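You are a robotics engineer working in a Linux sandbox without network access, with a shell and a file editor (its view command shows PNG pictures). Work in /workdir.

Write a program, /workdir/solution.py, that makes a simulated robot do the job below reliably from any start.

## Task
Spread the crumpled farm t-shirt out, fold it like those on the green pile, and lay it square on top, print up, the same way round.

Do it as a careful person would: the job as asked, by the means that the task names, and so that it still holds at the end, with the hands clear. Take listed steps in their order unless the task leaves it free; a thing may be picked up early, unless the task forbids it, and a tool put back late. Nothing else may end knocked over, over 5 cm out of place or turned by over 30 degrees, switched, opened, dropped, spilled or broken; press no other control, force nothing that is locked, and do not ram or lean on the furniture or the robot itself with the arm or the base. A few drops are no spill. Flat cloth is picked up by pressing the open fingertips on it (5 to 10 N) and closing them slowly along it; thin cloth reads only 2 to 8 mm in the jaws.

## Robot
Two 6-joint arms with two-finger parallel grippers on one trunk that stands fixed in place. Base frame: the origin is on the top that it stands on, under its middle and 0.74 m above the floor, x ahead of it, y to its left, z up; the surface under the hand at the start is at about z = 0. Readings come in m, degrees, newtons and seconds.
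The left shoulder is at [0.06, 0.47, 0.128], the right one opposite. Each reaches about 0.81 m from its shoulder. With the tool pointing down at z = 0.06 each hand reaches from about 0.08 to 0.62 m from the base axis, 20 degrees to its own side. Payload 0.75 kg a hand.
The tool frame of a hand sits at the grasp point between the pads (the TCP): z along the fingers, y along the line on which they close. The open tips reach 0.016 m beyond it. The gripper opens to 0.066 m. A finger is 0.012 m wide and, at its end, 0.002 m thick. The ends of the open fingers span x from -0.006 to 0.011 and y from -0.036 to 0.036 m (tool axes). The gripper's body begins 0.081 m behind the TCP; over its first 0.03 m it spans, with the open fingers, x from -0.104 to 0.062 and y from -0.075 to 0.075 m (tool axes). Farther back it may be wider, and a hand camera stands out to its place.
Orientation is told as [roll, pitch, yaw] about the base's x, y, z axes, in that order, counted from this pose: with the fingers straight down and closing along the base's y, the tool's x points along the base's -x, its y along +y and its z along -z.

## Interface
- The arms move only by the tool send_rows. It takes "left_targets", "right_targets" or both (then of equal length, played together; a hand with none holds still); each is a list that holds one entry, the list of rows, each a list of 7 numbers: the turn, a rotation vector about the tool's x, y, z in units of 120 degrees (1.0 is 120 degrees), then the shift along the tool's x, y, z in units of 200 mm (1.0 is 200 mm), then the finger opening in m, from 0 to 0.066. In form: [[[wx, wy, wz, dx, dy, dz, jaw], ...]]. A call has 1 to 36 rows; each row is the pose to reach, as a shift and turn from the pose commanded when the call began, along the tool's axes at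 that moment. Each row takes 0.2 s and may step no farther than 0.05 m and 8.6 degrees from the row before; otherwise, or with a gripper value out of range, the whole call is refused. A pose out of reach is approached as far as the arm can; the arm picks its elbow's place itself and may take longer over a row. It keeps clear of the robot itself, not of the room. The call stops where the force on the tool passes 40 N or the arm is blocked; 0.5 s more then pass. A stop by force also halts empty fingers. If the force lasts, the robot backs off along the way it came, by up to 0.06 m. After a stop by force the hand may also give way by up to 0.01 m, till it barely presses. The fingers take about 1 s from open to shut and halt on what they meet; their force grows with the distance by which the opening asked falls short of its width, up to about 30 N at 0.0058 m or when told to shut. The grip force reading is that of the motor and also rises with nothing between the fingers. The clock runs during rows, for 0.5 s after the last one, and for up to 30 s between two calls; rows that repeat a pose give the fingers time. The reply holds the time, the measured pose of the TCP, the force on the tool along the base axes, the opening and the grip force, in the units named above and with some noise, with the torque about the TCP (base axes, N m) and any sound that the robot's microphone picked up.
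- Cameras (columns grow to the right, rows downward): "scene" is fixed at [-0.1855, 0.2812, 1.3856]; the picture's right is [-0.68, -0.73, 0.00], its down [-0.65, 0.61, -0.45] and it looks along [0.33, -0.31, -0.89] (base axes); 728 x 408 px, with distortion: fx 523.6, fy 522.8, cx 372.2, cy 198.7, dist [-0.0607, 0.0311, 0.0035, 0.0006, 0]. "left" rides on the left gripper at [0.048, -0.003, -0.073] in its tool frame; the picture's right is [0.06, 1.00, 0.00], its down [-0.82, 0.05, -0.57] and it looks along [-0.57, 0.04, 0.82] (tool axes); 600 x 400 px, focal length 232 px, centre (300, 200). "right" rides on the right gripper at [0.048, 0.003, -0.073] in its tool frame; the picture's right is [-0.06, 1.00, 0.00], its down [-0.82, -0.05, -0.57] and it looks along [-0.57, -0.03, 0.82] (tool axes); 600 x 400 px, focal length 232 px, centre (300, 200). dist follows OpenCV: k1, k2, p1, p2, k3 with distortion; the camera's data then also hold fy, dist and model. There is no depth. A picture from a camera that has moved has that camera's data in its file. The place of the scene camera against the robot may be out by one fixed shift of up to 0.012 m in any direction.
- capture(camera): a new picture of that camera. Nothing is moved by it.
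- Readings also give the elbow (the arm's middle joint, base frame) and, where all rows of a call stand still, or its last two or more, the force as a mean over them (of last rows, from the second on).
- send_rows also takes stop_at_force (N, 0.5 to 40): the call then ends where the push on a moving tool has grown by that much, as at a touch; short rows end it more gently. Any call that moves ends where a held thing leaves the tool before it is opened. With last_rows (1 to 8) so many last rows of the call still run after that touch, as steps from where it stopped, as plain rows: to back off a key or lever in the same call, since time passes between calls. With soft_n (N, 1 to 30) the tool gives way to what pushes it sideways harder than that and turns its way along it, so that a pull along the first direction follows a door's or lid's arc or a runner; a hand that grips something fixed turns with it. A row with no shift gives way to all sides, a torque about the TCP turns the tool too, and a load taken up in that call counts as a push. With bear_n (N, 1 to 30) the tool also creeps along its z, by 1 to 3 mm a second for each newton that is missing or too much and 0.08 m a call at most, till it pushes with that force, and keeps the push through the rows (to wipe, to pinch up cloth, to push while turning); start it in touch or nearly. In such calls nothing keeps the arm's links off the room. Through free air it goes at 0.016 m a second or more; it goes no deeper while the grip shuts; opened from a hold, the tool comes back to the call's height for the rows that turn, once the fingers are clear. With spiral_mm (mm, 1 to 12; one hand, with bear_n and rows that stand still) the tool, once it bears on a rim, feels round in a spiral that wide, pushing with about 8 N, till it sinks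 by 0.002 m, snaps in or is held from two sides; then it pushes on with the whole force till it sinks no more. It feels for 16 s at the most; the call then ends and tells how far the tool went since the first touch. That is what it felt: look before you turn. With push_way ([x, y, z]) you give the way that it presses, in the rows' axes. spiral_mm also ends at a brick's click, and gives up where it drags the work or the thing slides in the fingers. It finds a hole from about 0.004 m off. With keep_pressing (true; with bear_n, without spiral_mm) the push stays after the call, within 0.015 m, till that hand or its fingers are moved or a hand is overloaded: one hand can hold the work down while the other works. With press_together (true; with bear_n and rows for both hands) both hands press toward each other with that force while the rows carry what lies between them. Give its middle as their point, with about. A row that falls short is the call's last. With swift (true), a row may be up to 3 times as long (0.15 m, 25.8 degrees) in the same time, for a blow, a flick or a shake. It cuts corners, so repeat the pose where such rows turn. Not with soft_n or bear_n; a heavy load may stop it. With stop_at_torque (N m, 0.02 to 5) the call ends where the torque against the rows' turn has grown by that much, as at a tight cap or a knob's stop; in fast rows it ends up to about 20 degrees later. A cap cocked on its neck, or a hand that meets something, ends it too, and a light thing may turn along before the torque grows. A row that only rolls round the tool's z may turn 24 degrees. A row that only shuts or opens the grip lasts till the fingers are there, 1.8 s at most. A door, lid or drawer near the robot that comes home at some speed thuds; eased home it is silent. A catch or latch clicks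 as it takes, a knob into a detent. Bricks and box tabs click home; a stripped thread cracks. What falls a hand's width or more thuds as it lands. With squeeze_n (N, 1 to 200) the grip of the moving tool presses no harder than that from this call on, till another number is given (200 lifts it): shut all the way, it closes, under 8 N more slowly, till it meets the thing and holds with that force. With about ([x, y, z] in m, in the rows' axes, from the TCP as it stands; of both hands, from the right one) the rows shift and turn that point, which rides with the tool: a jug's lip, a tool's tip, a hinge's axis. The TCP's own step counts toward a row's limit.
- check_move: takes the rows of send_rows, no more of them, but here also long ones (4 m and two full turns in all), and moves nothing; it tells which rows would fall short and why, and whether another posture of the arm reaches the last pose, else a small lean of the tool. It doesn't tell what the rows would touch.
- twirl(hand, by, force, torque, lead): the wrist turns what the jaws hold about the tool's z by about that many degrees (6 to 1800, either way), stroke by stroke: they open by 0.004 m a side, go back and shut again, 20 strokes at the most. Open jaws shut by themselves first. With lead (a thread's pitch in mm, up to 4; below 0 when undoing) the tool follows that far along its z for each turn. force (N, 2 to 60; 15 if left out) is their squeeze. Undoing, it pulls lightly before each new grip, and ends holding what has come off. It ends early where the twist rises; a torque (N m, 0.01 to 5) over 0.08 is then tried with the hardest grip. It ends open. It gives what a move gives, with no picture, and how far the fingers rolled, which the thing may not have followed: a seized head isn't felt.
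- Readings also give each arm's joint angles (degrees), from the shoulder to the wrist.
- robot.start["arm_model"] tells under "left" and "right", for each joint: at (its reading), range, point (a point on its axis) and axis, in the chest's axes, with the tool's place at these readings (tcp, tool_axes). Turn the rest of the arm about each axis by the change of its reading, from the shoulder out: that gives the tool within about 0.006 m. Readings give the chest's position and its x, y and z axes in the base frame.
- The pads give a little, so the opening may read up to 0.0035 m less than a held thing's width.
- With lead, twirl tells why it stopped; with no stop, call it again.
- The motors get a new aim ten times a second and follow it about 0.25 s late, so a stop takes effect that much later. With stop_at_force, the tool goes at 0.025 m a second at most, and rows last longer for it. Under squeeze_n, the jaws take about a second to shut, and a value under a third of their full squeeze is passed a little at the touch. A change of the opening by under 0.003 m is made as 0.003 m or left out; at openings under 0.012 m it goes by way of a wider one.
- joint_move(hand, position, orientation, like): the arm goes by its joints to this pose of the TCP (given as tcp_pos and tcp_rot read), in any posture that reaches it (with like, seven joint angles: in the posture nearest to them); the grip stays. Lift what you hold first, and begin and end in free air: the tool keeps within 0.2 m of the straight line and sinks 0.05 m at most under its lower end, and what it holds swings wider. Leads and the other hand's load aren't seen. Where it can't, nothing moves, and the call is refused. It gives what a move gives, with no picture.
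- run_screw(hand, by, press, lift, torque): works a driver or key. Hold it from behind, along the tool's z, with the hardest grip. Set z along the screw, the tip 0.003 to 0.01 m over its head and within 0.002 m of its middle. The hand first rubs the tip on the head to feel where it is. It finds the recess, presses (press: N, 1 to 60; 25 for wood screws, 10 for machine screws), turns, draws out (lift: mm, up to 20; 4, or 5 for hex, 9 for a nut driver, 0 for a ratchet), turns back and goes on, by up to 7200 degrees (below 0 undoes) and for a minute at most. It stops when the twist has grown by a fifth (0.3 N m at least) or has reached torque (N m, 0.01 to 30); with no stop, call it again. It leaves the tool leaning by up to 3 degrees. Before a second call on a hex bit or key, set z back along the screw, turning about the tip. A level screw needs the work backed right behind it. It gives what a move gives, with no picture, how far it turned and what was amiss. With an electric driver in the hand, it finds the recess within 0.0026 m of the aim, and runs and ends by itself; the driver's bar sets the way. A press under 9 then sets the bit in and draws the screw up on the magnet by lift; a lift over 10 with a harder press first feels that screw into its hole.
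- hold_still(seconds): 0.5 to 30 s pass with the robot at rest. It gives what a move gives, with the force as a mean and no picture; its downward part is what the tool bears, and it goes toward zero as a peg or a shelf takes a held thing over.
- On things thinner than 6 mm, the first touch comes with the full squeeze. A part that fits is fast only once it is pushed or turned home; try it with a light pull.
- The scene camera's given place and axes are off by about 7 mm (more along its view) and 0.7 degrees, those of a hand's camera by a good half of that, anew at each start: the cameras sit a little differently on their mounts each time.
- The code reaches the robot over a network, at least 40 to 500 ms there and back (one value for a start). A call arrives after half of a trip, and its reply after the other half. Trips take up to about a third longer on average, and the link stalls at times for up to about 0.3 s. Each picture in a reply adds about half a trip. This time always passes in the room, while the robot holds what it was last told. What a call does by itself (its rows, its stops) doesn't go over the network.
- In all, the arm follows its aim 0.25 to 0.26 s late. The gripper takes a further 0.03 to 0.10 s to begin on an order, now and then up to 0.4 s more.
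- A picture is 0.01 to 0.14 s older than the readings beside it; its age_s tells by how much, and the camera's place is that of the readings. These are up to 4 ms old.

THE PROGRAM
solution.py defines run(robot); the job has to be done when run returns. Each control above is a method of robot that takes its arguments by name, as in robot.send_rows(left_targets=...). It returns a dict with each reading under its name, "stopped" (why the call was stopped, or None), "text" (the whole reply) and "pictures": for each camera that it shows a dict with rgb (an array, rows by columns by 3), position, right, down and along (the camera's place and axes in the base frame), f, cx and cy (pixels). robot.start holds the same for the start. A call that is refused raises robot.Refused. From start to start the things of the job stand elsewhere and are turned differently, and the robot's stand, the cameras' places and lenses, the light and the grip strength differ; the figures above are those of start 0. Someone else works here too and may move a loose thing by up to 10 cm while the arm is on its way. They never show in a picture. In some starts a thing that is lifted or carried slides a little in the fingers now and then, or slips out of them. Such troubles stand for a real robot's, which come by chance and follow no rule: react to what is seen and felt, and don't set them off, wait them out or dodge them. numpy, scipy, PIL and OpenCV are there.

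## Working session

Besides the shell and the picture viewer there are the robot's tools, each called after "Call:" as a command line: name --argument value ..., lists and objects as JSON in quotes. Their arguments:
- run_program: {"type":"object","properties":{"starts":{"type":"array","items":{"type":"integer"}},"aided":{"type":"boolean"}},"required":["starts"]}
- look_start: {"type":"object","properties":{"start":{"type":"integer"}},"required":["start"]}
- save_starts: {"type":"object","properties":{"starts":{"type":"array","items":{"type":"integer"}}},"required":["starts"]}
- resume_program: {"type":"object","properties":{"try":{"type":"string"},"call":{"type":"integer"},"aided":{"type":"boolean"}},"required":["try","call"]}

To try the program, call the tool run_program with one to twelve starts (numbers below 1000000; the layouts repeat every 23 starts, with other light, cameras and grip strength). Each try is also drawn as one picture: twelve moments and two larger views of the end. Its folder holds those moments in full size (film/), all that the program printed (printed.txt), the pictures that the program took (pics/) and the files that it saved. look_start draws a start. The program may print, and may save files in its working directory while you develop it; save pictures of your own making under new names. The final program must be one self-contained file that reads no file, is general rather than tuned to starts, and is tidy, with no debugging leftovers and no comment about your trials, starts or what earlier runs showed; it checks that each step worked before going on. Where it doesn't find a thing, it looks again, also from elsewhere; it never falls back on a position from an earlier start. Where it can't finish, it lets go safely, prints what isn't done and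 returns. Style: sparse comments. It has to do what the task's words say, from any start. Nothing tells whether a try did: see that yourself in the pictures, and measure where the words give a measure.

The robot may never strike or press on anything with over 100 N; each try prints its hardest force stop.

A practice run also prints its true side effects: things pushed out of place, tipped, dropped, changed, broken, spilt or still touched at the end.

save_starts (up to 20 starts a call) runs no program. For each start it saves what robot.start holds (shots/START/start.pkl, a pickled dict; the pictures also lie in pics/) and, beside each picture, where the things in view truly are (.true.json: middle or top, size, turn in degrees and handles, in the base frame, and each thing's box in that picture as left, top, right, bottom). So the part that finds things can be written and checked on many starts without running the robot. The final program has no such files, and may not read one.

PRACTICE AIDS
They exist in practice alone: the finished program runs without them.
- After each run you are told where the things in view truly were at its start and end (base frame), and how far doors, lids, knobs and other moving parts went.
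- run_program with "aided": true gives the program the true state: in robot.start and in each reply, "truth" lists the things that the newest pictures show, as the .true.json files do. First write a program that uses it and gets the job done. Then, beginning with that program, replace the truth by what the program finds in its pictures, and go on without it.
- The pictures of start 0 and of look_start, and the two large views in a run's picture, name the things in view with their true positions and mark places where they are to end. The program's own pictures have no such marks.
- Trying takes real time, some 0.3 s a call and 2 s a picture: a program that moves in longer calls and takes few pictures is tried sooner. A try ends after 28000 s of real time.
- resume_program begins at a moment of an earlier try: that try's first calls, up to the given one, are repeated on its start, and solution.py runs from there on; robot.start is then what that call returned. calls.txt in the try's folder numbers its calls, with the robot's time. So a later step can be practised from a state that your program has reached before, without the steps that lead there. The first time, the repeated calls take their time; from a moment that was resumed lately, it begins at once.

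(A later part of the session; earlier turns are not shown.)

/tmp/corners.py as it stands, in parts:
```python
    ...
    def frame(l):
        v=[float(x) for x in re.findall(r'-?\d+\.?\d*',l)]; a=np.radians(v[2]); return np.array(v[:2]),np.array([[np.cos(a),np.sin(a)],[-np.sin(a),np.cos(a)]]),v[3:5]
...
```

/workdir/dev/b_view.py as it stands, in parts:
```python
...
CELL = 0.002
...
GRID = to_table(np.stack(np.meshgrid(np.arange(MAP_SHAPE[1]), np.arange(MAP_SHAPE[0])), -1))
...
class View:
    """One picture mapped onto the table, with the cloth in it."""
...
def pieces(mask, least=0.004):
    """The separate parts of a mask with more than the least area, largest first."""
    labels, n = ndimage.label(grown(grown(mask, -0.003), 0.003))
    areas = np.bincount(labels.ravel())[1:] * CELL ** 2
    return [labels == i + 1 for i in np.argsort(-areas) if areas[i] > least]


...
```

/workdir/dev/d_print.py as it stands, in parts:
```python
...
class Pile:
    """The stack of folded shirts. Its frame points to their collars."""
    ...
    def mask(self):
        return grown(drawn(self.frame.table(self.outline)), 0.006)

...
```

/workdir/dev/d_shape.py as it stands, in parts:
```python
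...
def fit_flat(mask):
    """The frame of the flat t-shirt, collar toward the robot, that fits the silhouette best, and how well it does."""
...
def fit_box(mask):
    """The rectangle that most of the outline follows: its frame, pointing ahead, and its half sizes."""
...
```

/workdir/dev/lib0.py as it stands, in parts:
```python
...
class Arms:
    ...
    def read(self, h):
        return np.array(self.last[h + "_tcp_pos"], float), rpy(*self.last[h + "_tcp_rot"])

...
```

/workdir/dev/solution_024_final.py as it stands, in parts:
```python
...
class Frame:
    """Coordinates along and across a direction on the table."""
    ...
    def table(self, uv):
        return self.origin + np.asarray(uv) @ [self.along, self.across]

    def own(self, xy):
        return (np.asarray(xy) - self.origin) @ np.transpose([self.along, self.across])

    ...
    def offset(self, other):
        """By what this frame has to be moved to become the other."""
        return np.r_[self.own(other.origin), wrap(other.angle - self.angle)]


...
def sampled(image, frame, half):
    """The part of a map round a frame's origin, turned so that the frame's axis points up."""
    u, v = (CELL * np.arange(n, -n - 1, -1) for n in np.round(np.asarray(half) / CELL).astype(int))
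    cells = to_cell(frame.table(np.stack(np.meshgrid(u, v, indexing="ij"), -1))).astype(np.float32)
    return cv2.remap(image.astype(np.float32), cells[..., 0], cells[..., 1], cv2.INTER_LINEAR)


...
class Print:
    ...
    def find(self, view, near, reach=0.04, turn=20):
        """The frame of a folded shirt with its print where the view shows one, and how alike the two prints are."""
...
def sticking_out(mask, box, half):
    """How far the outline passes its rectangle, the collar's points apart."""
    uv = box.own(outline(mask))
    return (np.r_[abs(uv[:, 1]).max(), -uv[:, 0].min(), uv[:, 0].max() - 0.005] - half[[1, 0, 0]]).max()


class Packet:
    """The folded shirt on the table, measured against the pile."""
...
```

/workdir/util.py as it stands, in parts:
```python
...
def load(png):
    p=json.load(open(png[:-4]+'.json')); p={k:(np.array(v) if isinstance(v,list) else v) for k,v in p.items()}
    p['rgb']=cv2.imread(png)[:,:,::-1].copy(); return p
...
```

Call:
run_program --starts '[1000,1001,1002,1003,1004,1005,1006,1007,1008,1009,1010,1011]'

```text
start 1000: the program ran to its end; ended at 2098 s after 1076 calls; force stops 0; side effects: none; picture: runs/024_start1000/film.png
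truly, at the start (base frame, m): green farm t-shirt middle [0.226, 0.226, 0.036], its own corners (two of the hem, then the upper outer ends) [[0.204, 0.206, 0.002], [0.229, 0.255, 0.002], [0.222, 0.314, 0.001], [0.266, 0.18, 0.001]], the middle of its top edge [0.221, 0.269, 0.056], 17% lying open; castings tin middle [0.552, -0.46, 0.37], turned -82.0 degrees; castings tin middle [0.544, -0.388, 0.37], turned -83.0 degrees; castings tin middle [0.551, -0.316, 0.37], turned -94.0 degrees; castings tin middle [0.545, -0.244, 0.37], turned -99.0 degrees; worm tea bottle middle [0.548, 0.14, 0.395], turned -90.0 degrees; castings tin middle [0.551, -0.172, 0.37], turned -91.0 degrees; folded green t-shirt middle [0.153, -0.233, 0.031], turned -89.0 degrees; worm tea bottle middle [0.549, 0.08, 0.395], turned -99.0 degrees; folded green t-shirt middle [0.151, -0.23, 0.01], turned -91.0 degrees; worm tea bottle middle [0.546, -0.1, 0.395], turned -82.0 degrees
truly, at the end (base frame, m): green farm t-shirt middle [0.132, -0.21, 0.058], its own corners (two of the hem, then the upper outer ends) [[0.199, -0.172, 0.047], [0.206, -0.285, 0.043], [0.138, -0.188, 0.064], [0.157, -0.206, 0.05]], the middle of its top edge [0.259, -0.22, 0.043], 27% lying open; castings tin middle [0.544, -0.388, 0.37], turned -83.0 degrees; castings tin middle [0.552, -0.46, 0.37], turned -82.0 degrees; folded green t-shirt middle [0.153, -0.233, 0.031], turned -89.0 degrees; castings tin middle [0.551, -0.316, 0.37], turned -94.0 degrees; folded green t-shirt middle [0.151, -0.23, 0.01], turned -91.0 degrees; castings tin middle [0.545, -0.244, 0.37], turned -99.0 degrees; castings tin middle [0.551, -0.172, 0.37], turned -91.0 degrees
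Starting over: it is not of the pile's size
Starting over: it is not of the pile's size; it is not a rectangle
Starting over: its collar is not in the middle
Starting over: its collar is not in the middle
The shirt lies folded on the pile.

start 1001: the program ran to its end; ended at 292 s after 161 calls; force stops 0; side effects: none; picture: runs/024_start1001/film.png
truly, at the start (base frame, m): green farm t-shirt middle [0.166, 0.166, 0.036], its own corners (two of the hem, then the upper outer ends) [[0.16, 0.137, 0.002], [0.152, 0.192, 0.002], [0.111, 0.236, 0.001], [0.225, 0.153, 0.001]], the middle of its top edge [0.136, 0.198, 0.056], 17% lying open; castings tin middle [0.552, -0.46, 0.37], turned -82.0 degrees; castings tin middle [0.544, -0.388, 0.37], turned -83.0 degrees; castings tin middle [0.551, -0.316, 0.37], turned -94.0 degrees; castings tin middle [0.545, -0.244, 0.37], turned -99.0 degrees; castings tin middle [0.551, -0.172, 0.37], turned -91.0 degrees; folded green t-shirt middle [0.153, -0.233, 0.031], turned -89.0 degrees; folded green t-shirt middle [0.151, -0.23, 0.01], turned -91.0 degrees; worm tea bottle middle [0.546, -0.1, 0.395], turned -82.0 degrees
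truly, at the end (base frame, m): green farm t-shirt middle [0.133, -0.229, 0.057], its own corners (two of the hem, then the upper outer ends) [[0.216, -0.21, 0.055], [0.193, -0.322, 0.05], [0.169, -0.209, 0.055], [0.1, -0.206, 0.052]], the middle of its top edge [0.257, -0.209, 0.043], 28% lying open; castings tin middle [0.544, -0.388, 0.37], turned -83.0 degrees; castings tin middle [0.552, -0.46, 0.37], turned -82.0 degrees; folded green t-shirt middle [0.153, -0.233, 0.031], turned -89.0 degrees; castings tin middle [0.551, -0.316, 0.37], turned -94.0 degrees; folded green t-shirt middle [0.151, -0.23, 0.01], turned -91.0 degrees; castings tin middle [0.545, -0.244, 0.37], turned -99.0 degrees; castings tin middle [0.551, -0.172, 0.37], turned -91.0 degrees
The shirt lies folded on the pile.

start 1002: the program ran to its end; ended at 273 s after 141 calls; force stops 0; side effects: none; picture: runs/024_start1002/film.png
truly, at the start (base frame, m): green farm t-shirt middle [0.206, 0.208, 0.036], its own corners (two of the hem, then the upper outer ends) [[0.192, 0.181, 0.002], [0.199, 0.236, 0.002], [0.172, 0.29, 0.001], [0.259, 0.179, 0.001]], the middle of its top edge [0.186, 0.247, 0.056], 17% lying open; castings tin middle [0.552, -0.46, 0.37], turned -82.0 degrees; castings tin middle [0.544, -0.388, 0.37], turned -83.0 degrees; castings tin middle [0.551, -0.316, 0.37], turned -94.0 degrees; castings tin middle [0.545, -0.244, 0.37], turned -99.0 degrees; castings tin middle [0.551, -0.172, 0.37], turned -91.0 degrees; folded green t-shirt middle [0.153, -0.233, 0.031], turned -89.0 degrees; folded green t-shirt middle [0.151, -0.23, 0.01], turned -91.0 degrees
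truly, at the end (base frame, m): green farm t-shirt middle [0.135, -0.227, 0.057], its own corners (two of the hem, then the upper outer ends) [[0.19, -0.166, 0.051], [0.223, -0.287, 0.049], [0.162, -0.183, 0.075], [0.142, -0.205, 0.063]], the middle of its top edge [0.258, -0.236, 0.043], 27% lying open; castings tin middle [0.544, -0.388, 0.37], turned -83.0 degrees; castings tin middle [0.552, -0.46, 0.37], turned -82.0 degrees; folded green t-shirt middle [0.153, -0.233, 0.031], turned -89.0 degrees; folded green t-shirt middle [0.151, -0.23, 0.01], turned -91.0 degrees; castings tin middle [0.551, -0.316, 0.37], turned -94.0 degrees; castings tin middle [0.545, -0.244, 0.37], turned -99.0 degrees; castings tin middle [0.551, -0.172, 0.37], turned -91.0 degrees
The shirt lies folded on the pile.

start 1003: the program ran to its end; ended at 601 s after 306 calls; force stops 0; side effects: none; picture: runs/024_start1003/film.png
truly, at the start (base frame, m): green farm t-shirt middle [0.229, 0.176, 0.036], its own corners (two of the hem, then the upper outer ends) [[0.21, 0.153, 0.002], [0.229, 0.205, 0.002], [0.216, 0.263, 0.001], [0.274, 0.135, 0.001]], the middle of its top edge [0.219, 0.218, 0.056], 17% lying open; castings tin middle [0.552, -0.46, 0.37], turned -82.0 degrees; castings tin middle [0.544, -0.388, 0.37], turned -83.0 degrees; castings tin middle [0.551, -0.316, 0.37], turned -94.0 degrees; castings tin middle [0.545, -0.244, 0.37], turned -99.0 degrees; worm tea bottle middle [0.548, 0.14, 0.395], turned -90.0 degrees; castings tin middle [0.551, -0.172, 0.37], turned -91.0 degrees; folded green t-shirt middle [0.153, -0.233, 0.031], turned -89.0 degrees; folded green t-shirt middle [0.151, -0.23, 0.01], turned -91.0 degrees; worm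 tea bottle middle [0.549, 0.08, 0.395], turned -99.0 degrees; worm tea bottle middle [0.546, -0.1, 0.395], turned -82.0 degrees
truly, at the end (base frame, m): green farm t-shirt middle [0.129, -0.232, 0.057], its own corners (two of the hem, then the upper outer ends) [[0.203, -0.221, 0.045], [0.203, -0.259, 0.054], [0.165, -0.165, 0.069], [0.119, -0.213, 0.051]], the middle of its top edge [0.253, -0.228, 0.043], 26% lying open; castings tin middle [0.552, -0.46, 0.37], turned -82.0 degrees; castings tin middle [0.544, -0.388, 0.37], turned -83.0 degrees; folded green t-shirt middle [0.153, -0.233, 0.031], turned -89.0 degrees; castings tin middle [0.551, -0.316, 0.37], turned -94.0 degrees; folded green t-shirt middle [0.151, -0.23, 0.01], turned -91.0 degrees; castings tin middle [0.545, -0.244, 0.37], turned -99.0 degrees; castings tin middle [0.551, -0.172, 0.37], turned -91.0 degrees
The shirt lies folded on the pile.

start 1004: the program ran to its end; ended at 2830 s after 1424 calls; force stops 1, the hardest at 40 N; side effects: none; picture: runs/024_start1004/film.png
truly, at the start (base frame, m): green farm t-shirt middle [0.135, 0.247, 0.036], its own corners (two of the hem, then the upper outer ends) [[0.122, 0.219, 0.002], [0.127, 0.274, 0.002], [0.099, 0.327, 0.001], [0.189, 0.219, 0.001]], the middle of its top edge [0.114, 0.285, 0.056], 17% lying open; castings tin middle [0.552, -0.46, 0.37], turned -82.0 degrees; castings tin middle [0.544, -0.388, 0.37], turned -83.0 degrees; castings tin middle [0.551, -0.316, 0.37], turned -94.0 degrees; worm tea bottle middle [0.548, 0.14, 0.395], turned -90.0 degrees; castings tin middle [0.545, -0.244, 0.37], turned -99.0 degrees; worm tea bottle middle [0.549, 0.08, 0.395], turned -99.0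 degrees; castings tin middle [0.551, -0.172, 0.37], turned -91.0 degrees; folded green t-shirt middle [0.153, -0.233, 0.031], turned -89.0 degrees; worm tea bottle middle [0.547, 0.02, 0.395], turned -95.0 degrees; folded green t-shirt middle [0.151, -0.23, 0.01], turned -91.0 degrees; worm tea bottle middle [0.546, -0.1, 0.395], turned -82.0 degrees
truly, at the end (base frame, m): green farm t-shirt middle [0.123, -0.235, 0.057], its own corners (two of the hem, then the upper outer ends) [[0.169, -0.144, 0.046], [0.194, -0.252, 0.049], [0.112, -0.233, 0.046], [0.142, -0.211, 0.048]], the middle of its top edge [0.266, -0.257, 0.044], 29% lying open; castings tin middle [0.544, -0.388, 0.37], turned -83.0 degrees; castings tin middle [0.552, -0.46, 0.37], turned -82.0 degrees; folded green t-shirt middle [0.151, -0.23, 0.031], turned -90.0 degrees; castings tin middle [0.551, -0.316, 0.37], turned -94.0 degrees; folded green t-shirt middle [0.149, -0.227, 0.01], turned -92.0 degrees; castings tin middle [0.545, -0.244, 0.37], turned -99.0 degrees; castings tin middle [0.551, -0.172, 0.37], turned -91.0 degrees
Starting over: its edges are not over the pile's; it is not smooth on the pile
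Starting over: something sticks out of it; it is not smooth on the pile
Starting over: it is not a rectangle
Starting over: it is not smooth on the pile
Starting over: something sticks out of it
Starting over: its edges are not over the pile's; something sticks out of it
Not done: it is not smooth on the pile

start 1005: the program ran to its end; ended at 311 s after 160 calls; force stops 0; side effects: none; picture: runs/024_start1005/film.png
truly, at the start (base frame, m): green farm t-shirt middle [0.208, 0.131, 0.036], its own corners (two of the hem, then the upper outer ends) [[0.189, 0.108, 0.002], [0.208, 0.16, 0.002], [0.193, 0.218, 0.001], [0.254, 0.091, 0.001]], the middle of its top edge [0.197, 0.173, 0.056], 17% lying open; castings tin middle [0.552, -0.46, 0.37], turned -82.0 degrees; castings tin middle [0.544, -0.388, 0.37], turned -83.0 degrees; castings tin middle [0.551, -0.316, 0.37], turned -94.0 degrees; worm tea bottle middle [0.548, 0.14, 0.395], turned -90.0 degrees; castings tin middle [0.545, -0.244, 0.37], turned -99.0 degrees; worm tea bottle middle [0.549, 0.08, 0.395], turned -99.0 degrees; castings tin middle [0.551, -0.172, 0.37], turned -91.0 degrees; folded green t-shirt middle [0.153, -0.233, 0.031], turned -89.0 degrees; worm tea bottle middle [0.547, 0.02, 0.395], turned -95.0 degrees; folded green t-shirt middle [0.151, -0.23, 0.01], turned -91.0 degrees; worm tea bottle middle [0.546, -0.1, 0.395], turned -82.0 degrees
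truly, at the end (base frame, m): green farm t-shirt middle [0.12, -0.226, 0.056], its own corners (two of the hem, then the upper outer ends) [[0.187, -0.142, 0.059], [0.189, -0.286, 0.044], [0.15, -0.215, 0.048], [0.119, -0.224, 0.046]], the middle of its top edge [0.256, -0.223, 0.044], 30% lying open; castings tin middle [0.544, -0.388, 0.37], turned -83.0 degrees; castings tin middle [0.552, -0.46, 0.37], turned -82.0 degrees; folded green t-shirt middle [0.153, -0.233, 0.031], turned -89.0 degrees; castings tin middle [0.551, -0.316, 0.37], turned -94.0 degrees; folded green t-shirt middle [0.151, -0.23, 0.01], turned -91.0 degrees; castings tin middle [0.545, -0.244, 0.37], turned -99.0 degrees; castings tin middle [0.551, -0.172, 0.37], turned -91.0 degrees
The shirt lies folded on the pile.

start 1006: the program ran to its end; ended at 2052 s after 1003 calls; force stops 0; side effects: none; picture: runs/024_start1006/film.png
truly, at the start (base frame, m): green farm t-shirt middle [0.225, 0.185, 0.036], its own corners (two of the hem, then the upper outer ends) [[0.211, 0.158, 0.002], [0.218, 0.213, 0.002], [0.19, 0.266, 0.001], [0.279, 0.157, 0.001]], the middle of its top edge [0.204, 0.224, 0.056], 18% lying open; castings tin middle [0.552, -0.46, 0.37], turned -82.0 degrees; castings tin middle [0.544, -0.388, 0.37], turned -83.0 degrees; castings tin middle [0.551, -0.316, 0.37], turned -94.0 degrees; worm tea bottle middle [0.548, 0.14, 0.395], turned -90.0 degrees; castings tin middle [0.545, -0.244, 0.37], turned -99.0 degrees; worm tea bottle middle [0.549, 0.08, 0.395], turned -99.0 degrees; castings tin middle [0.551, -0.172, 0.37], turned -91.0 degrees; folded green t-shirt middle [0.153, -0.233, 0.031], turned -89.0 degrees; worm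 tea bottle middle [0.547, 0.02, 0.395], turned -95.0 degrees; folded green t-shirt middle [0.151, -0.23, 0.01], turned -91.0 degrees; worm tea bottle middle [0.546, -0.1, 0.395], turned -82.0 degrees
truly, at the end (base frame, m): green farm t-shirt middle [0.135, -0.235, 0.057], its own corners (two of the hem, then the upper outer ends) [[0.213, -0.229, 0.047], [0.194, -0.271, 0.057], [0.165, -0.192, 0.07], [0.132, -0.239, 0.056]], the middle of its top edge [0.256, -0.234, 0.043], 27% lying open; castings tin middle [0.552, -0.46, 0.37], turned -82.0 degrees; castings tin middle [0.544, -0.388, 0.37], turned -83.0 degrees; folded green t-shirt middle [0.152, -0.233, 0.031], turned -89.0 degrees; castings tin middle [0.551, -0.316, 0.37], turned -94.0 degrees; folded green t-shirt middle [0.151, -0.229, 0.01], turned -92.0 degrees; castings tin middle [0.545, -0.244, 0.37], turned -99.0 degrees; castings tin middle [0.551, -0.172, 0.37], turned -91.0 degrees
Starting over: it is not of the pile's size
Starting over: its edges are not over the pile's; something sticks out of it
Starting over: something sticks out of it
Starting over: it is not in the middle of the pile
The shirt lies folded on the pile.

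start 1007: the program ran to its end; ended at 299 s after 157 calls; force stops 0; side effects: none; picture: runs/024_start1007/film.png
truly, at the start (base frame, m): green farm t-shirt middle [0.266, 0.244, 0.036], its own corners (two of the hem, then the upper outer ends) [[0.252, 0.217, 0.002], [0.259, 0.272, 0.002], [0.232, 0.326, 0.001], [0.319, 0.215, 0.001]], the middle of its top edge [0.246, 0.283, 0.056], 17% lying open; castings tin middle [0.602, -0.46, 0.37], turned -82.0 degrees; castings tin middle [0.594, -0.388, 0.37], turned -83.0 degrees; castings tin middle [0.601, -0.316, 0.37], turned -94.0 degrees; castings tin middle [0.595, -0.244, 0.37], turned -99.0 degrees; folded green t-shirt middle [0.203, -0.233, 0.031], turned -89.0 degrees; folded green t-shirt middle [0.201, -0.23, 0.01], turned -91.0 degrees; castings tin middle [0.601, -0.172, 0.37], turned -91.0 degrees; worm tea bottle middle [0.598, 0.14, 0.395], turned -90.0 degrees
truly, at the end (base frame, m): green farm t-shirt middle [0.184, -0.228, 0.057], its own corners (two of the hem, then the upper outer ends) [[0.252, -0.169, 0.057], [0.257, -0.276, 0.055], [0.225, -0.198, 0.073], [0.198, -0.221, 0.047]], the middle of its top edge [0.306, -0.23, 0.043], 27% lying open; folded green t-shirt middle [0.201, -0.231, 0.031], turned -90.0 degrees; folded green t-shirt middle [0.2, -0.228, 0.01], turned -92.0 degrees; castings tin middle [0.594, -0.388, 0.37], turned -83.0 degrees; castings tin middle [0.602, -0.46, 0.37], turned -82.0 degrees; castings tin middle [0.601, -0.316, 0.37], turned -94.0 degrees; castings tin middle [0.595, -0.244, 0.37], turned -99.0 degrees; castings tin middle [0.601, -0.172, 0.37], turned -91.0 degrees
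The shirt lies folded on the pile.

start 1008: the program ran to its end; ended at 2676 s after 1153 calls; force stops 0; side effects: none; picture: runs/024_start1008/film.png
truly, at the start (base frame, m): green farm t-shirt middle [0.145, 0.22, 0.036], its own corners (two of the hem, then the upper outer ends) [[0.134, 0.192, 0.002], [0.135, 0.248, 0.002], [0.103, 0.298, 0.001], [0.201, 0.197, 0.001]], the middle of its top edge [0.121, 0.257, 0.056], 17% lying open; castings tin middle [0.552, -0.46, 0.37], turned -82.0 degrees; castings tin middle [0.544, -0.388, 0.37], turned -83.0 degrees; castings tin middle [0.551, -0.316, 0.37], turned -94.0 degrees; castings tin middle [0.545, -0.244, 0.37], turned -99.0 degrees; worm tea bottle middle [0.548, 0.14, 0.395], turned -90.0 degrees; castings tin middle [0.551, -0.172, 0.37], turned -91.0 degrees; folded green t-shirt middle [0.153, -0.233, 0.031], turned -89.0 degrees; folded green t-shirt middle [0.151, -0.23, 0.01], turned -91.0 degrees; worm tea bottle middle [0.549, 0.08, 0.395], turned -99.0 degrees
truly, at the end (base frame, m): green farm t-shirt middle [0.134, -0.214, 0.055], its own corners (two of the hem, then the upper outer ends) [[0.219, -0.224, 0.049], [0.21, -0.309, 0.048], [0.167, -0.167, 0.073], [0.11, -0.169, 0.051]], the middle of its top edge [0.257, -0.191, 0.043], 28% lying open; castings tin middle [0.552, -0.46, 0.37], turned -82.0 degrees; castings tin middle [0.544, -0.388, 0.37], turned -83.0 degrees; folded green t-shirt middle [0.149, -0.231, 0.031], turned -89.0 degrees; castings tin middle [0.551, -0.316, 0.37], turned -94.0 degrees; folded green t-shirt middle [0.15, -0.229, 0.01], turned -92.0 degrees; castings tin middle [0.545, -0.244, 0.37], turned -99.0 degrees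; castings tin middle [0.551, -0.172, 0.37], turned -91.0 degrees
Starting over: the shirt's edges are not in view
Starting over: it is folded askew
Starting over: it is not in the middle of the pile
Starting over: it is not in the middle of the pile; it is not square on the pile
Starting over: it is not of the pile's size
Not done: it is not in the middle of the pile

start 1009: the program ran to its end; ended at 268 s after 142 calls; force stops 0; side effects: none; picture: runs/024_start1009/film.png
truly, at the start (base frame, m): green farm t-shirt middle [0.255, 0.212, 0.036], its own corners (two of the hem, then the upper outer ends) [[0.234, 0.19, 0.002], [0.256, 0.24, 0.002], [0.245, 0.299, 0.001], [0.298, 0.169, 0.001]], the middle of its top edge [0.246, 0.254, 0.056], 17% lying open; folded green t-shirt middle [0.203, -0.233, 0.031], turned -89.0 degrees; folded green t-shirt middle [0.201, -0.23, 0.01], turned -91.0 degrees; worm tea bottle middle [0.598, 0.14, 0.395], turned -90.0 degrees; worm tea bottle middle [0.599, 0.08, 0.395], turned -99.0 degrees
truly, at the end (base frame, m): green farm t-shirt middle [0.182, -0.236, 0.056], its own corners (two of the hem, then the upper outer ends) [[0.246, -0.183, 0.051], [0.234, -0.274, 0.045], [0.223, -0.242, 0.053], [0.187, -0.249, 0.046]], the middle of its top edge [0.318, -0.209, 0.043], 30% lying open; folded green t-shirt middle [0.203, -0.233, 0.031], turned -89.0 degrees; folded green t-shirt middle [0.201, -0.23, 0.01], turned -91.0 degrees
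The shirt lies folded on the pile.

start 1010: the program ran to its end; ended at 1619 s after 751 calls; force stops 0; side effects: none; picture: runs/024_start1010/film.png
truly, at the start (base frame, m): green farm t-shirt middle [0.233, 0.218, 0.036], its own corners (two of the hem, then the upper outer ends) [[0.216, 0.193, 0.002], [0.231, 0.246, 0.002], [0.212, 0.303, 0.001], [0.282, 0.181, 0.001]], the middle of its top edge [0.219, 0.259, 0.056], 17% lying open; worm tea bottle middle [0.548, 0.14, 0.395], turned -90.0 degrees; worm tea bottle middle [0.549, 0.08, 0.395], turned -99.0 degrees; castings tin middle [0.551, -0.172, 0.37], turned -91.0 degrees; folded green t-shirt middle [0.153, -0.233, 0.031], turned -89.0 degrees; folded green t-shirt middle [0.151, -0.23, 0.01], turned -91.0 degrees; worm tea bottle middle [0.547, 0.02, 0.395], turned -95.0 degrees
truly, at the end (base frame, m): green farm t-shirt middle [0.128, -0.238, 0.055], its own corners (two of the hem, then the upper outer ends) [[0.16, -0.213, 0.048], [0.193, -0.341, 0.033], [0.155, -0.213, 0.049], [0.125, -0.187, 0.064]], the middle of its top edge [0.262, -0.254, 0.043], 32% lying open; folded green t-shirt middle [0.153, -0.233, 0.031], turned -89.0 degrees; folded green t-shirt middle [0.151, -0.23, 0.01], turned -91.0 degrees; castings tin middle [0.551, -0.172, 0.37], turned -91.0 degrees
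Starting over: its edges are not over the pile's; it is wider than the pile
Starting over: it is not of the pile's size; it is not a rectangle; it is not smooth
The shirt lies folded on the pile.

start 1011: the program ran to its end; ended at 571 s after 293 calls; force stops 0; side effects: none; picture: runs/024_start1011/film.png
truly, at the start (base frame, m): green farm t-shirt middle [0.269, 0.183, 0.036], its own corners (two of the hem, then the upper outer ends) [[0.248, 0.162, 0.002], [0.272, 0.212, 0.002], [0.263, 0.271, 0.001], [0.311, 0.139, 0.001]], the middle of its top edge [0.262, 0.226, 0.056], 17% lying open; castings tin middle [0.602, -0.46, 0.37], turned -82.0 degrees; castings tin middle [0.594, -0.388, 0.37], turned -83.0 degrees; castings tin middle [0.601, -0.316, 0.37], turned -94.0 degrees; castings tin middle [0.595, -0.244, 0.37], turned -99.0 degrees; folded green t-shirt middle [0.203, -0.233, 0.031], turned -89.0 degrees; folded green t-shirt middle [0.201, -0.23, 0.01], turned -91.0 degrees; castings tin middle [0.601, -0.172, 0.37], turned -91.0 degrees; worm tea bottle middle [0.597, 0.02, 0.395], turned -95.0 degrees
truly, at the end (base frame, m): green farm t-shirt middle [0.178, -0.229, 0.058], its own corners (two of the hem, then the upper outer ends) [[0.26, -0.18, 0.052], [0.242, -0.291, 0.053], [0.214, -0.189, 0.068], [0.173, -0.252, 0.051]], the middle of its top edge [0.301, -0.234, 0.043], 25% lying open; folded green t-shirt middle [0.201, -0.23, 0.031], turned -89.0 degrees; folded green t-shirt middle [0.2, -0.227, 0.01], turned -92.0 degrees; castings tin middle [0.594, -0.388, 0.37], turned -83.0 degrees; castings tin middle [0.602, -0.46, 0.37], turned -82.0 degrees; castings tin middle [0.601, -0.316, 0.37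], turned -94.0 degrees; castings tin middle [0.595, -0.244, 0.37], turned -99.0 degrees; castings tin middle [0.601, -0.172, 0.37], turned -91.0 degrees
Starting over: it is not of the pile's size
The shirt lies folded on the pile.
```

```bash
cd /workdir; ls runs/024_start1008 runs/024_start1008/film; ls runs/024_start1008/pics | head -8; ls runs/024_start1008/pics | wc -l; head -c 1500 runs/024_start1008/calls.txt; echo; tail -n 14 runs/024_start1008/calls.txt | cut -c1-250; cat runs/024_start1008/pics/005_*.json | head -c 900
```

```text
runs/024_start1008:
calls.txt
film
film.png
pics
printed.txt
solution.py

runs/024_start1008/film:
00_0s.png
01_982s.png
02_1491s.png
03_1642s.png
04_1904s.png
05_2042s.png
06_2244s.png
07_2413s.png
08_2518s.png
09_2563s.png
10_2653s.png
11_2676s.png
000_left.json
000_left.png
000_right.json
000_right.png
000_scene.json
000_scene.png
002_scene.json
002_scene.png
512
1 2.4 s send_rows
2 2.7 s capture
3 3.6 s capture
4 4.2 s capture
5 8.7 s send_rows
6 9.1 s capture
7 10.6 s send_rows
8 13.9 s send_rows
9 19.5 s send_rows
10 25.2 s send_rows
11 26.7 s send_rows
12 28.0 s send_rows
13 32.0 s send_rows
14 32.3 s capture
15 35.8 s send_rows
16 36.2 s capture
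17 37.7 s send_rows
18 40.8 s send_rows
19 44.7 s send_rows
20 45.0 s capture
21 46.6 s send_rows
22 49.8 s send_rows
23 52.8 s send_rows
24 53.9 s send_rows
25 55.0 s send_rows
26 56.2 s send_rows
27 62.5 s send_rows
28 64.2 s send_rows
29 65.4 s send_rows
30 69.5 s send_rows
31 69.9 s capture
32 73.5 s send_rows
33 73.8 s capture
34 76.1 s send_rows
35 79.2 s send_rows
36 81.9 s send_rows
37 82.2 s capture
38 83.9 s send_rows
39 86.8 s send_rows
40 90.5 s send_rows
41 91.6 s send_rows
42 92.6 s send_rows
43 95.2 s send_rows
44 98.2 s send_rows
45 99.7 s send_rows
46 101.0 s send_rows
47 104.5 s send_rows
48 104.8 s capture
49 110.9 s send_rows
50 111.2 s capture
51 112.7 s send_rows
52 116.2 s send_rows
53 122.4 s send_rows
54 122.8 s capture
55 124.2 s send_rows
56 127.7 s send_rows
57 132.1 s send_rows
58 135.1 s send_rows
59 138.9 s send_rows
60 141.0 s send_rows
61 142.1 s send_rows
62 145.6 s send_rows
63 145.9 s capture
64 146.9 s capture
65 151.1 s send_rows
66 151.5 s capture
67 153.1 s send_rows
68 155.9 s send_rows
69 158.7 s send_rows
70 159.0 s capture
71 161.5 s send_rows
72 163.6 s send_rows
73 164.6 s send_rows
74 168.5 s send_rows
75 168.9 s capture
76 173.7 s send_rows

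1140 2648.6 s send_rows
1141 2652.5 s send_rows
1142 2652.9 s capture
1143 2657.0 s send_rows
1144 2658.9 s send_rows
1145 2659.2 s capture
1146 2661.3 s send_rows
1147 2661.7 s capture
1148 2663.3 s send_rows
1149 2665.4 s send_rows
1150 2666.7 s send_rows
1151 2668.2 s send_rows
1152 2674.9 s send_rows
1153 2675.2 s capturecat: 'runs/024_start1008/pics/005_*.json': No such file or directory
```

View /workdir/runs/024_start1008/film.png

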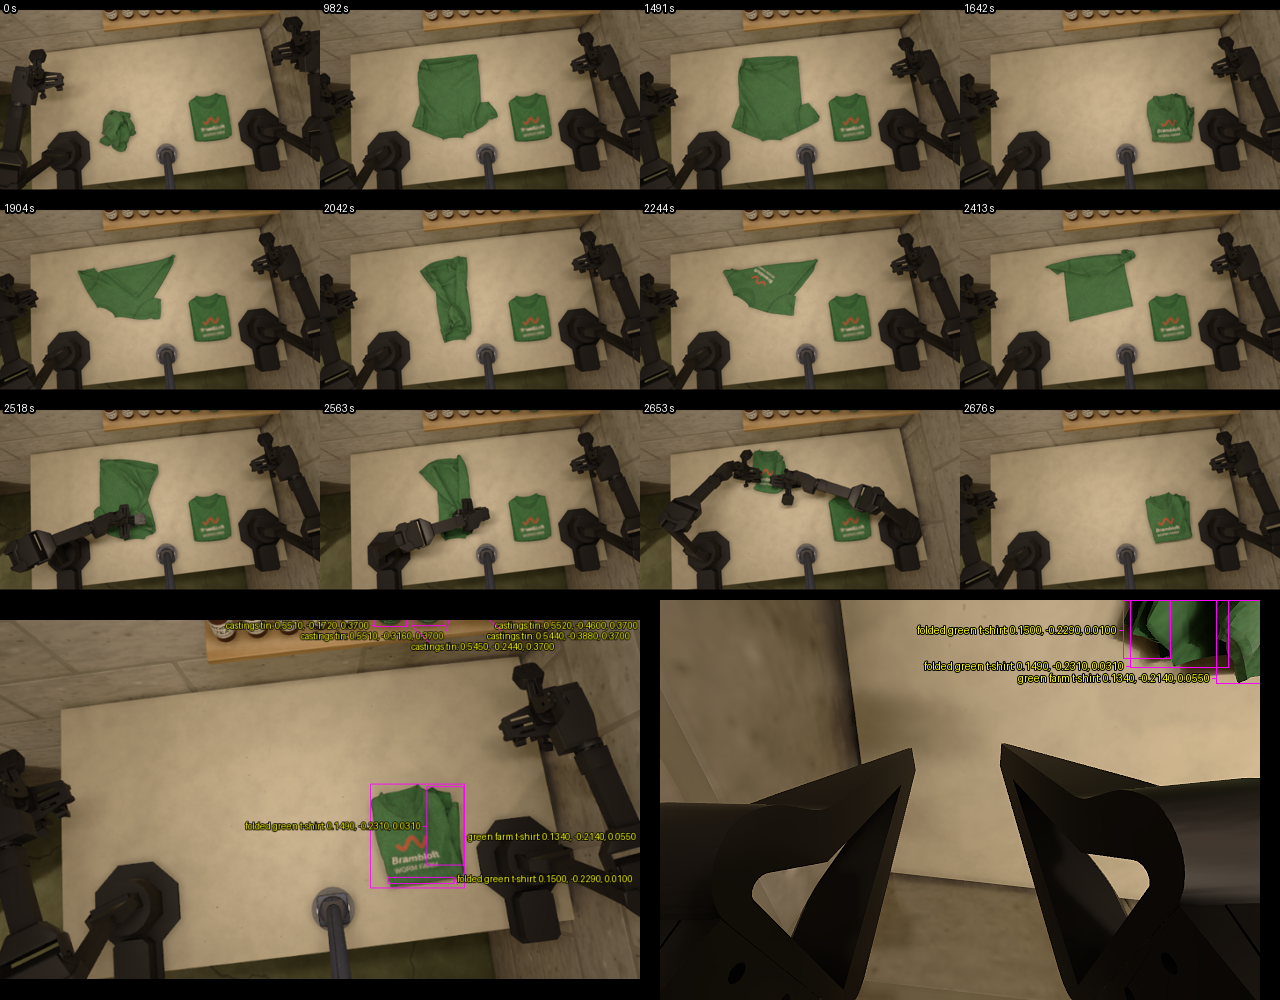

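```bash
cd /workdir; cat > an.py <<'E'
# an.py RUN : offline reconstruction of attempts from pics/ -> /tmp/an_RUN_start.pkl
import sys,glob,pickle,os,numpy as np
src=''.join(open('/workdir/dev/'+f).read() for f in ('a_arms.py','b_view.py','d_shape.py','d_print.py','c_hands.py','f_job.py'))
exec(src); log=lambda *a:None; mark=lambda *a:None; boxline=lambda *a:None
from util import load
class W:
    def __init__(s,pic,pile): s.pic=pic; s.pile=pile
    def look(s,z=0.004): s.view=View(s.pic,z); return s.view
    def shirt(s,z=0.004): return pieces(s.look(z).cloth&~s.pile.mask())[0]
def one(d):
    T={int(l.split()[0]):float(l.split()[1]) for l in open(d+'/calls.txt') if l.split()[0].isdigit()}
    fs=sorted(glob.glob(d+'/pics/*_scene.png'),key=lambda p:int(os.path.basename(p).split('_')[0]))[1:]
    pile=Pile(View(load(fs[0]))); out=[]
    for f in fs:
        n=int(os.path.basename(f).split('_')[0]); pic=load(f); v=View(pic); ps=pieces(v.cloth&~pile.mask(),0.012)
        arms=(v.dark&v.seen&(abs(GRID[...,0]-0.33)<0.15)&(abs(GRID[...,1]-0.03)<0.3)).sum()>1500
        r=dict(n=n,t=T.get(n),f=f,kind='arms' if arms else 'other')
        if not arms and not ps: r['kind']='done'
        elif not arms:
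            m=ps[0]; box,half=fit_box(m); fr,fit=fit_flat(m); r.update(box=(box.origin,box.angle),half=half,fit=fit,fr=(fr.origin,fr.angle))
            if fit>0.77: r['kind']='flat'
            elif abs(half-pile.half).max()<0.035 and (v.orange&m).sum()>30 and m.sum()*CELL**2>0.85*4*half.prod(): r['kind']='packet'
        out.append(r)
    pickle.dump((out,pile.frame.origin,pile.frame.angle),open('/tmp/an_%s.pkl'%os.path.basename(d),'wb'))
if __name__=='__main__':
    from multiprocessing import Pool
    Pool(2).map(one,sorted(glob.glob(f'/workdir/runs/{sys.argv[1]}_start*')),1)
E
time OMP_NUM_THREADS=1 python an.py 024; python - <<'E'
import pickle,glob
for f in sorted(glob.glob('/tmp/an_024*')):
    o=pickle.load(open(f,'rb'))[0]
    print(f[-8:-4],' '.join({'arms':'.','other':'o','flat':'F%d'%r['t'],'packet':'P%d'%r['t'],'done':'D'}[r['kind']] for r in o).replace(' . ','.').replace('o o','oo').replace('o o','oo'))
E
```

```text
real	1m4.840s
user	1m54.748s
sys	0m8.568s
Traceback (most recent call last):
  File "<stdin>", line 4, in <module>
  File "<stdin>", line 4, in <genexpr>
TypeError: %d format: a real number is required, not NoneType
```

```bash
cd /workdir; ls runs/024_start1001/pics | grep png | tr '\n' ' '; echo; grep capture runs/024_start1001/calls.txt | awk '{printf "%s ",$1}'; echo; cat runs/024_start1001/pics/003_scene.json | head -c 700;  python - <<'E'
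import pickle,glob
for f in sorted(glob.glob('/tmp/an_024*')):
    o=pickle.load(open(f,'rb'))[0]
    print(f[-8:-4],''.join({'arms':'.','other':'o','flat':'F','packet':'P','done':'D'}[r['kind']] for r in o))
E
```

```text
000_left.png 000_right.png 000_scene.png 002_scene.png 003_scene.png 004_scene.png 006_left.png 018_scene.png 020_right.png 025_left.png 041_scene.png 043_right.png 048_left.png 063_scene.png 066_right.png 074_left.png 088_scene.png 089_scene.png 091_left.png 096_scene.png 100_scene.png 102_left.png 113_scene.png 115_left.png 120_scene.png 124_scene.png 126_left.png 136_scene.png 139_right.png 147_left.png 159_scene.png 161_right.png 168_right.png 174_left.png 180_scene.png 183_scene.png 185_scene.png 191_scene.png 
2 3 4 6 14 16 20 32 34 38 49 51 57 68 69 71 75 79 81 90 92 96 100 102 111 114 121 131 133 139 145 150 153 155 161 
{"position": [0.0277, -0.019, 1.113], "right": [0.0167, -0.9999, 0.0], "down": [-0.9861, -0.0165, -0.1653], "along": [0.1652, 0.0028, -0.9862], "f": 504.2, "cx": 372.2, "cy": 198.7, "fy": 503.4, "dist": [-0.0607, 0.0311, 0.0035, 0.0006, 0], "model": "radial", "age_s": 0.103}1000 ooooooooFF.oo.ooPPPooooooFF.oo.oooPPPoooooooFF.oo.ooPPPPooooooFF.oo.ooPPPPoooFFoooooooooFF.oo.oooP.DDD
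1001 ooooooFF.oo.ooP..DD
1002 ooooooFF.oo.ooP...D
1003 ooooooooooooooFoFF.oo.ooP..DD
1004 ooooooFF.oo.ooP..DDDooooooFF.oo.ooP..DDDoooooFFF.oo.ooPPPooooooFF.oo.ooP..DDDooooooooFFF.oo.ooPPPoooooFF.oo.ooP..DDDooooooooooooFF.oo.ooP..DD
1005 ooooooFF.oo.ooP...D
1006 ooooooFF.oo.ooPPPoooooFF.oo.ooP..DDDooooooFF.oo.ooP..DDDooooooFF.oo.ooP..DDDoooooooooFoooFF.oo.ooP..DD
1007 ooooooFF.oo.ooP...D
1008 ooooooFFooFoooooooooooooFF.oooooPPPPoooFoooFF.oo.oooP.DDDDoooooooooFF.oo.ooP.DDDDooooooooooFFooooooPPPPooooooooFFF.oo.ooP.DDD
1009 ooooooFF.oo.ooP...D
1010 oooooooooFFF.oo.oooP.DDDDoooooooooooooooooooooFF.oo.ooPPPoooooFFooo.oooP.DDD
1011 ooooooFF.oo.ooPPPoooooFF.oo.ooP...D
```

```bash
cd /workdir; cat > an2.py <<'E'
import sys,re
from an import *
np.set_printoptions(suppress=True,linewidth=200,precision=3)
def attempts(run,st):
    o,po,pa=pickle.load(open(f'/tmp/an_{run}_start{st}.pkl','rb'))
    s=''.join({'arms':'.','other':'o','flat':'F','packet':'P','done':'D'}[r['kind']] for r in o); res=[]
    for m in re.finditer(r'F[o.]{4,8}?(?=P)P[P.]*D*',s):
        a,b=m.span(); p=s.index('P',a); done=None
        if 'D' in m[0]: done=o[min(p+4,b-1)]
        res.append(dict(flat=o[a],strip=o[p-1],packet=o[p],done=done,all=o[a:b]))
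    return res,Pile(View(load(o[0]['f'])))
def tile(view,frame,half,lines=(),text=''):
    im=sampled(view.rgb,frame,half); im=cv2.resize((im[...,::-1]*190).clip(0,255).astype(np.uint8),None,fx=2,fy=2,interpolation=cv2.INTER_CUBIC)
    for l,c in zip(lines,((0,0,255),(255,0,0))):
        uv=frame.own(l); cv2.polylines(im,[np.round((np.array(half)-uv)[:,::-1]*1000+1).astype(np.int32)],False,c,1)
    cv2.putText(im,text,(2,13),0,0.45,(0,0,160),1); return im
def bl(f,half): return f.table(np.array([[1,1],[1,-1],[-1,-1],[-1,1],[1,1]])*half)
def column(a,pile,name):
    v=View(load(a['strip']['f']),0.007); m=pieces(v.cloth&~pile.mask())[0]; b,h=fit_box(m)
    ims=[tile(v,Frame(b.origin,0),(0.24,0.124),[bl(b,h)],name+' %.0f'%(2e3*h[1]))]
    w=W(load(a['packet']['f']),pile); info=name+' S %.0f x %.0f'%tuple(2e3*h)
    try:
        p=Packet(w,0); pr,lk=pile.print.find(View(w.pic,0.035),p.frame)
        ims.append(tile(w.view,Frame(p.frame.origin,0),(0.14,0.124),[bl(p.frame,p.half)],'%.0f x %.0f'%tuple(2e3*p.half)))
        info+=' P %.0f x %.0f'%tuple(2e3*p.half)+' out %.0f pr %s %.2f'%(1e3*sticking_out(p.mask,p.frame,p.half),(p.frame.offset(pr)*[1e3,1e3,1]).round(),lk)
    except Trouble: ims.append(np.zeros((282,250,3),np.uint8))
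    if a['done']:
        v=View(load(a['done']['f']),0.058); m=np.any(pieces(v.cloth),axis=0); b,h=fit_box(m); pr,lk=pile.print.find(View(v.pic,0.07),pile.frame,0.04,16)
        uv=pile.frame.own(GRID[m]); e=np.r_[uv.max(0),-uv.min(0)]-np.tile(pile.half,2)
        ims.append(tile(v,Frame(pile.frame.origin,0),(0.14,0.124),[bl(pile.frame,np.array([0.1145,0.0945]))],'%.0f x %.0f %.2f'%(*(2e3*h),lk)))
        info+=' | D %.0f x %.0f'%tuple(2e3*h)+' out %.0f pr %s %.2f edges %s'%(1e3*sticking_out(m,b,h),(pile.frame.offset(pr)*[1e3,1e3,1]).round(),lk,(1e3*e).round())
    else: ims.append(np.zeros((282,250,3),np.uint8))
    print(info); return np.vstack(ims)
if __name__=='__main__':
    run,out=sys.argv[1:3]; cols=[]
    for st in sys.argv[3:]:
        st,*which=st.split(':'); A,pile=attempts(run,st)
        for i,a in enumerate(A):
            if not which or i==len(A)-1: cols.append(column(a,pile,f'{st}/{i+1}'))
    im=np.hstack(cols); f=min(1,1750/im.shape[1]); cv2.imwrite(out,cv2.resize(im,None,fx=f,fy=f,interpolation=cv2.INTER_AREA))
E
python an2.py 024 /tmp/a.jpg 1001 1002 1003 1005 1007 1009 1011:l; python an2.py 024 /tmp/b.jpg 1004;  python an2.py 024 /tmp/c.jpg 1008 1011; python an2.py 024 /tmp/d.jpg 1000 1010; python an2.py 024 /tmp/e.jpg 1006
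```

```text
1001/1 S 407 x 174 P 217 x 181 out 7 pr [ 4. -4. -3.] 0.89 | D 217 x 187 out 11 pr [ 4.  5. -1.] 0.89 edges [11. 16.  3.  9.]
1002/1 S 431 x 152 P 215 x 183 out 6 pr [ -4.  -4. -12.] 0.92 | D 221 x 181 out 5 pr [-2.  0. -8.] 0.90 edges [6. 7. 5. 2.]
1003/1 S 404 x 150 P 207 x 167 out 5 pr [ -3. -11.  -5.] 0.95 | D 213 x 181 out 6 pr [ -4. -12.   0.] 0.92 edges [ 7. 16.  7.  3.]
1005/1 S 418 x 155 P 226 x 183 out 6 pr [ 0.  1. -9.] 0.95 | D 229 x 191 out 9 pr [-5.  5. -8.] 0.89 edges [ 3. 12. 18. 14.]
1007/1 S 418 x 157 P 219 x 170 out 4 pr [ 5. -8. -5.] 0.95 | D 224 x 181 out 4 pr [ 4. -3. -4.] 0.90 edges [ 7.  8. 10. -1.]
1009/1 S 412 x 160 P 228 x 176 out 7 pr [12.  3.  1.] 0.92 | D 232 x 193 out 8 pr [14.  4.  4.] 0.92 edges [23.  9. 11. 13.]
1011/2 S 416 x 156 P 217 x 171 out 7 pr [ 4. -4. -3.] 0.93 | D 218 x 185 out 4 pr [-2. -2. -3.] 0.89 edges [ 3.  8.  5. -1.]
1004/1 S 414 x 165 P 235 x 186 out 8 pr [ 8. -3. -6.] 0.95 | D 232 x 202 out 8 pr [10. -1. -5.] 0.87 edges [18. 14. 10. 25.]
1004/2 S 405 x 171 P 222 x 186 out 6 pr [6. 1. 1.] 0.92 | D 219 x 177 out 17 pr [ 4. -2. -5.] 0.77 edges [ 6. 20.  5. 12.]
1004/3 S 410 x 147 P 216 x 193 out 11 pr [ 10. -18.  -6.] 0.87
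1004/4 S 405 x 168 P 227 x 182 out 11 pr [ 4. -8. -3.] 0.88 | D 221 x 186 out 10 pr [ 6. -3. -3.] 0.86 edges [12. 18.  6. 11.]
1004/5 S 404 x 159 P 217 x 173 out 25 pr [10. -7. -5.] 0.93
1004/6 S 395 x 171 P 229 x 198 out 5 pr [ 3.  7. -7.] 0.96 | D 228 x 198 out 16 pr [ 3.  7. -7.] 0.94 edges [12. 14. 13. 25.]
1004/7 S 417 x 159 P 226 x 181 out 7 pr [ 13. -14.  -4.] 0.94 | D 233 x 187 out 9 pr [ 15. -13.  -7.] 0.75 edges [19. 12. 12. 10.]
1008/1 S 414 x 173 P 232 x 188 out 9 pr [  9.  -9. -17.] 0.93
1008/2 S 411 x 162 P 216 x 185 out 5 pr [  3. -16.  -3.] 0.92 | D 218 x 198 out 8 pr [  3. -24.  -3.] 0.89 edges [ 9.  8.  1. 17.]
1008/3 S 418 x 166 P 219 x 202 out 9 pr [-2.  9. -2.] 0.90 | D 215 x 209 out 9 pr [-6. 22. -4.] 0.89 edges [ 3. 22. 13. 19.]
1008/4 S 414 x 153 P 196 x 171 out 4 pr [ -5. -10. -12.] 0.91
1008/5 S 415 x 159 P 220 x 180 out 3 pr [ 5. 13. -4.] 0.96 | D 217 x 190 out 11 pr [ 1. 29. -1.] 0.91 edges [11. 20.  3.  1.]
1011/1 S 420 x 157 P 214 x 165 out 9 pr [4. 2. 3.] 0.86
1011/2 S 416 x 156 P 217 x 171 out 7 pr [ 4. -4. -3.] 0.93 | D 218 x 185 out 4 pr [-2. -2. -3.] 0.89 edges [ 3.  8.  5. -1.]
1000/1 S 414 x 173 P 230 x 205 out 5 pr [ 6. -6. -3.] 0.94
1000/2 S 416 x 175 P 233 x 227 out 5 pr [10. 11. -1.] 0.94
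1000/3 S 413 x 154 P 235 x 167 out 14 pr [ 14. -23.  -1.] 0.91
1000/4 S 415 x 157 P 227 x 179 out 10 pr [ 11. -25.  -9.] 0.95
1000/5 S 390 x 139 P 208 x 179 out 13 pr [  7. -14.  -7.] 0.95 | D 218 x 190 out 6 pr [ 8. -7. -4.] 0.90 edges [ 8. 23.  2. -2.]
1010/1 S 413 x 173 P 218 x 196 out 8 pr [ 2.  9. -1.] 0.90 | D 224 x 206 out 12 pr [2. 9. 4.] 0.93 edges [12. 28. 10. 14.]
1010/2 S 416 x 176 P 224 x 206 out 10 pr [  2. -15. -11.] 0.80
1010/3 S 403 x 169 P 223 x 194 out 8 pr [  6. -15. -11.] 0.90 | D 225 x 207 out 14 pr [  3. -21.  -8.] 0.90 edges [11. 20. 11. 23.]
1006/1 S 416 x 169 P 227 x 198 out 7 pr [12. -8. -4.] 0.95
1006/2 S 413 x 164 P 210 x 180 out 4 pr [ 2. -9. -1.] 0.96 | D 219 x 195 out 14 pr [ 2. -8. -2.] 0.94 edges [ 6.  6.  4. 27.]
1006/3 S 415 x 162 P 228 x 179 out 6 pr [  8. -17.  -1.] 0.91 | D 231 x 182 out 16 pr [  8. -14.   0.] 0.91 edges [18. 19. 10.  2.]
1006/4 S 410 x 162 P 216 x 173 out 9 pr [  2. -23.  -6.] 0.92 | D 219 x 194 out 11 pr [  0. -27.  -4.] 0.93 edges [ 5. 16.  6. 15.]
1006/5 S 410 x 161 P 215 x 170 out 12 pr [10. -8. -2.] 0.91 | D 220 x 184 out 6 pr [10. -9. -1.] 0.94 edges [10.  6.  4.  6.]
```

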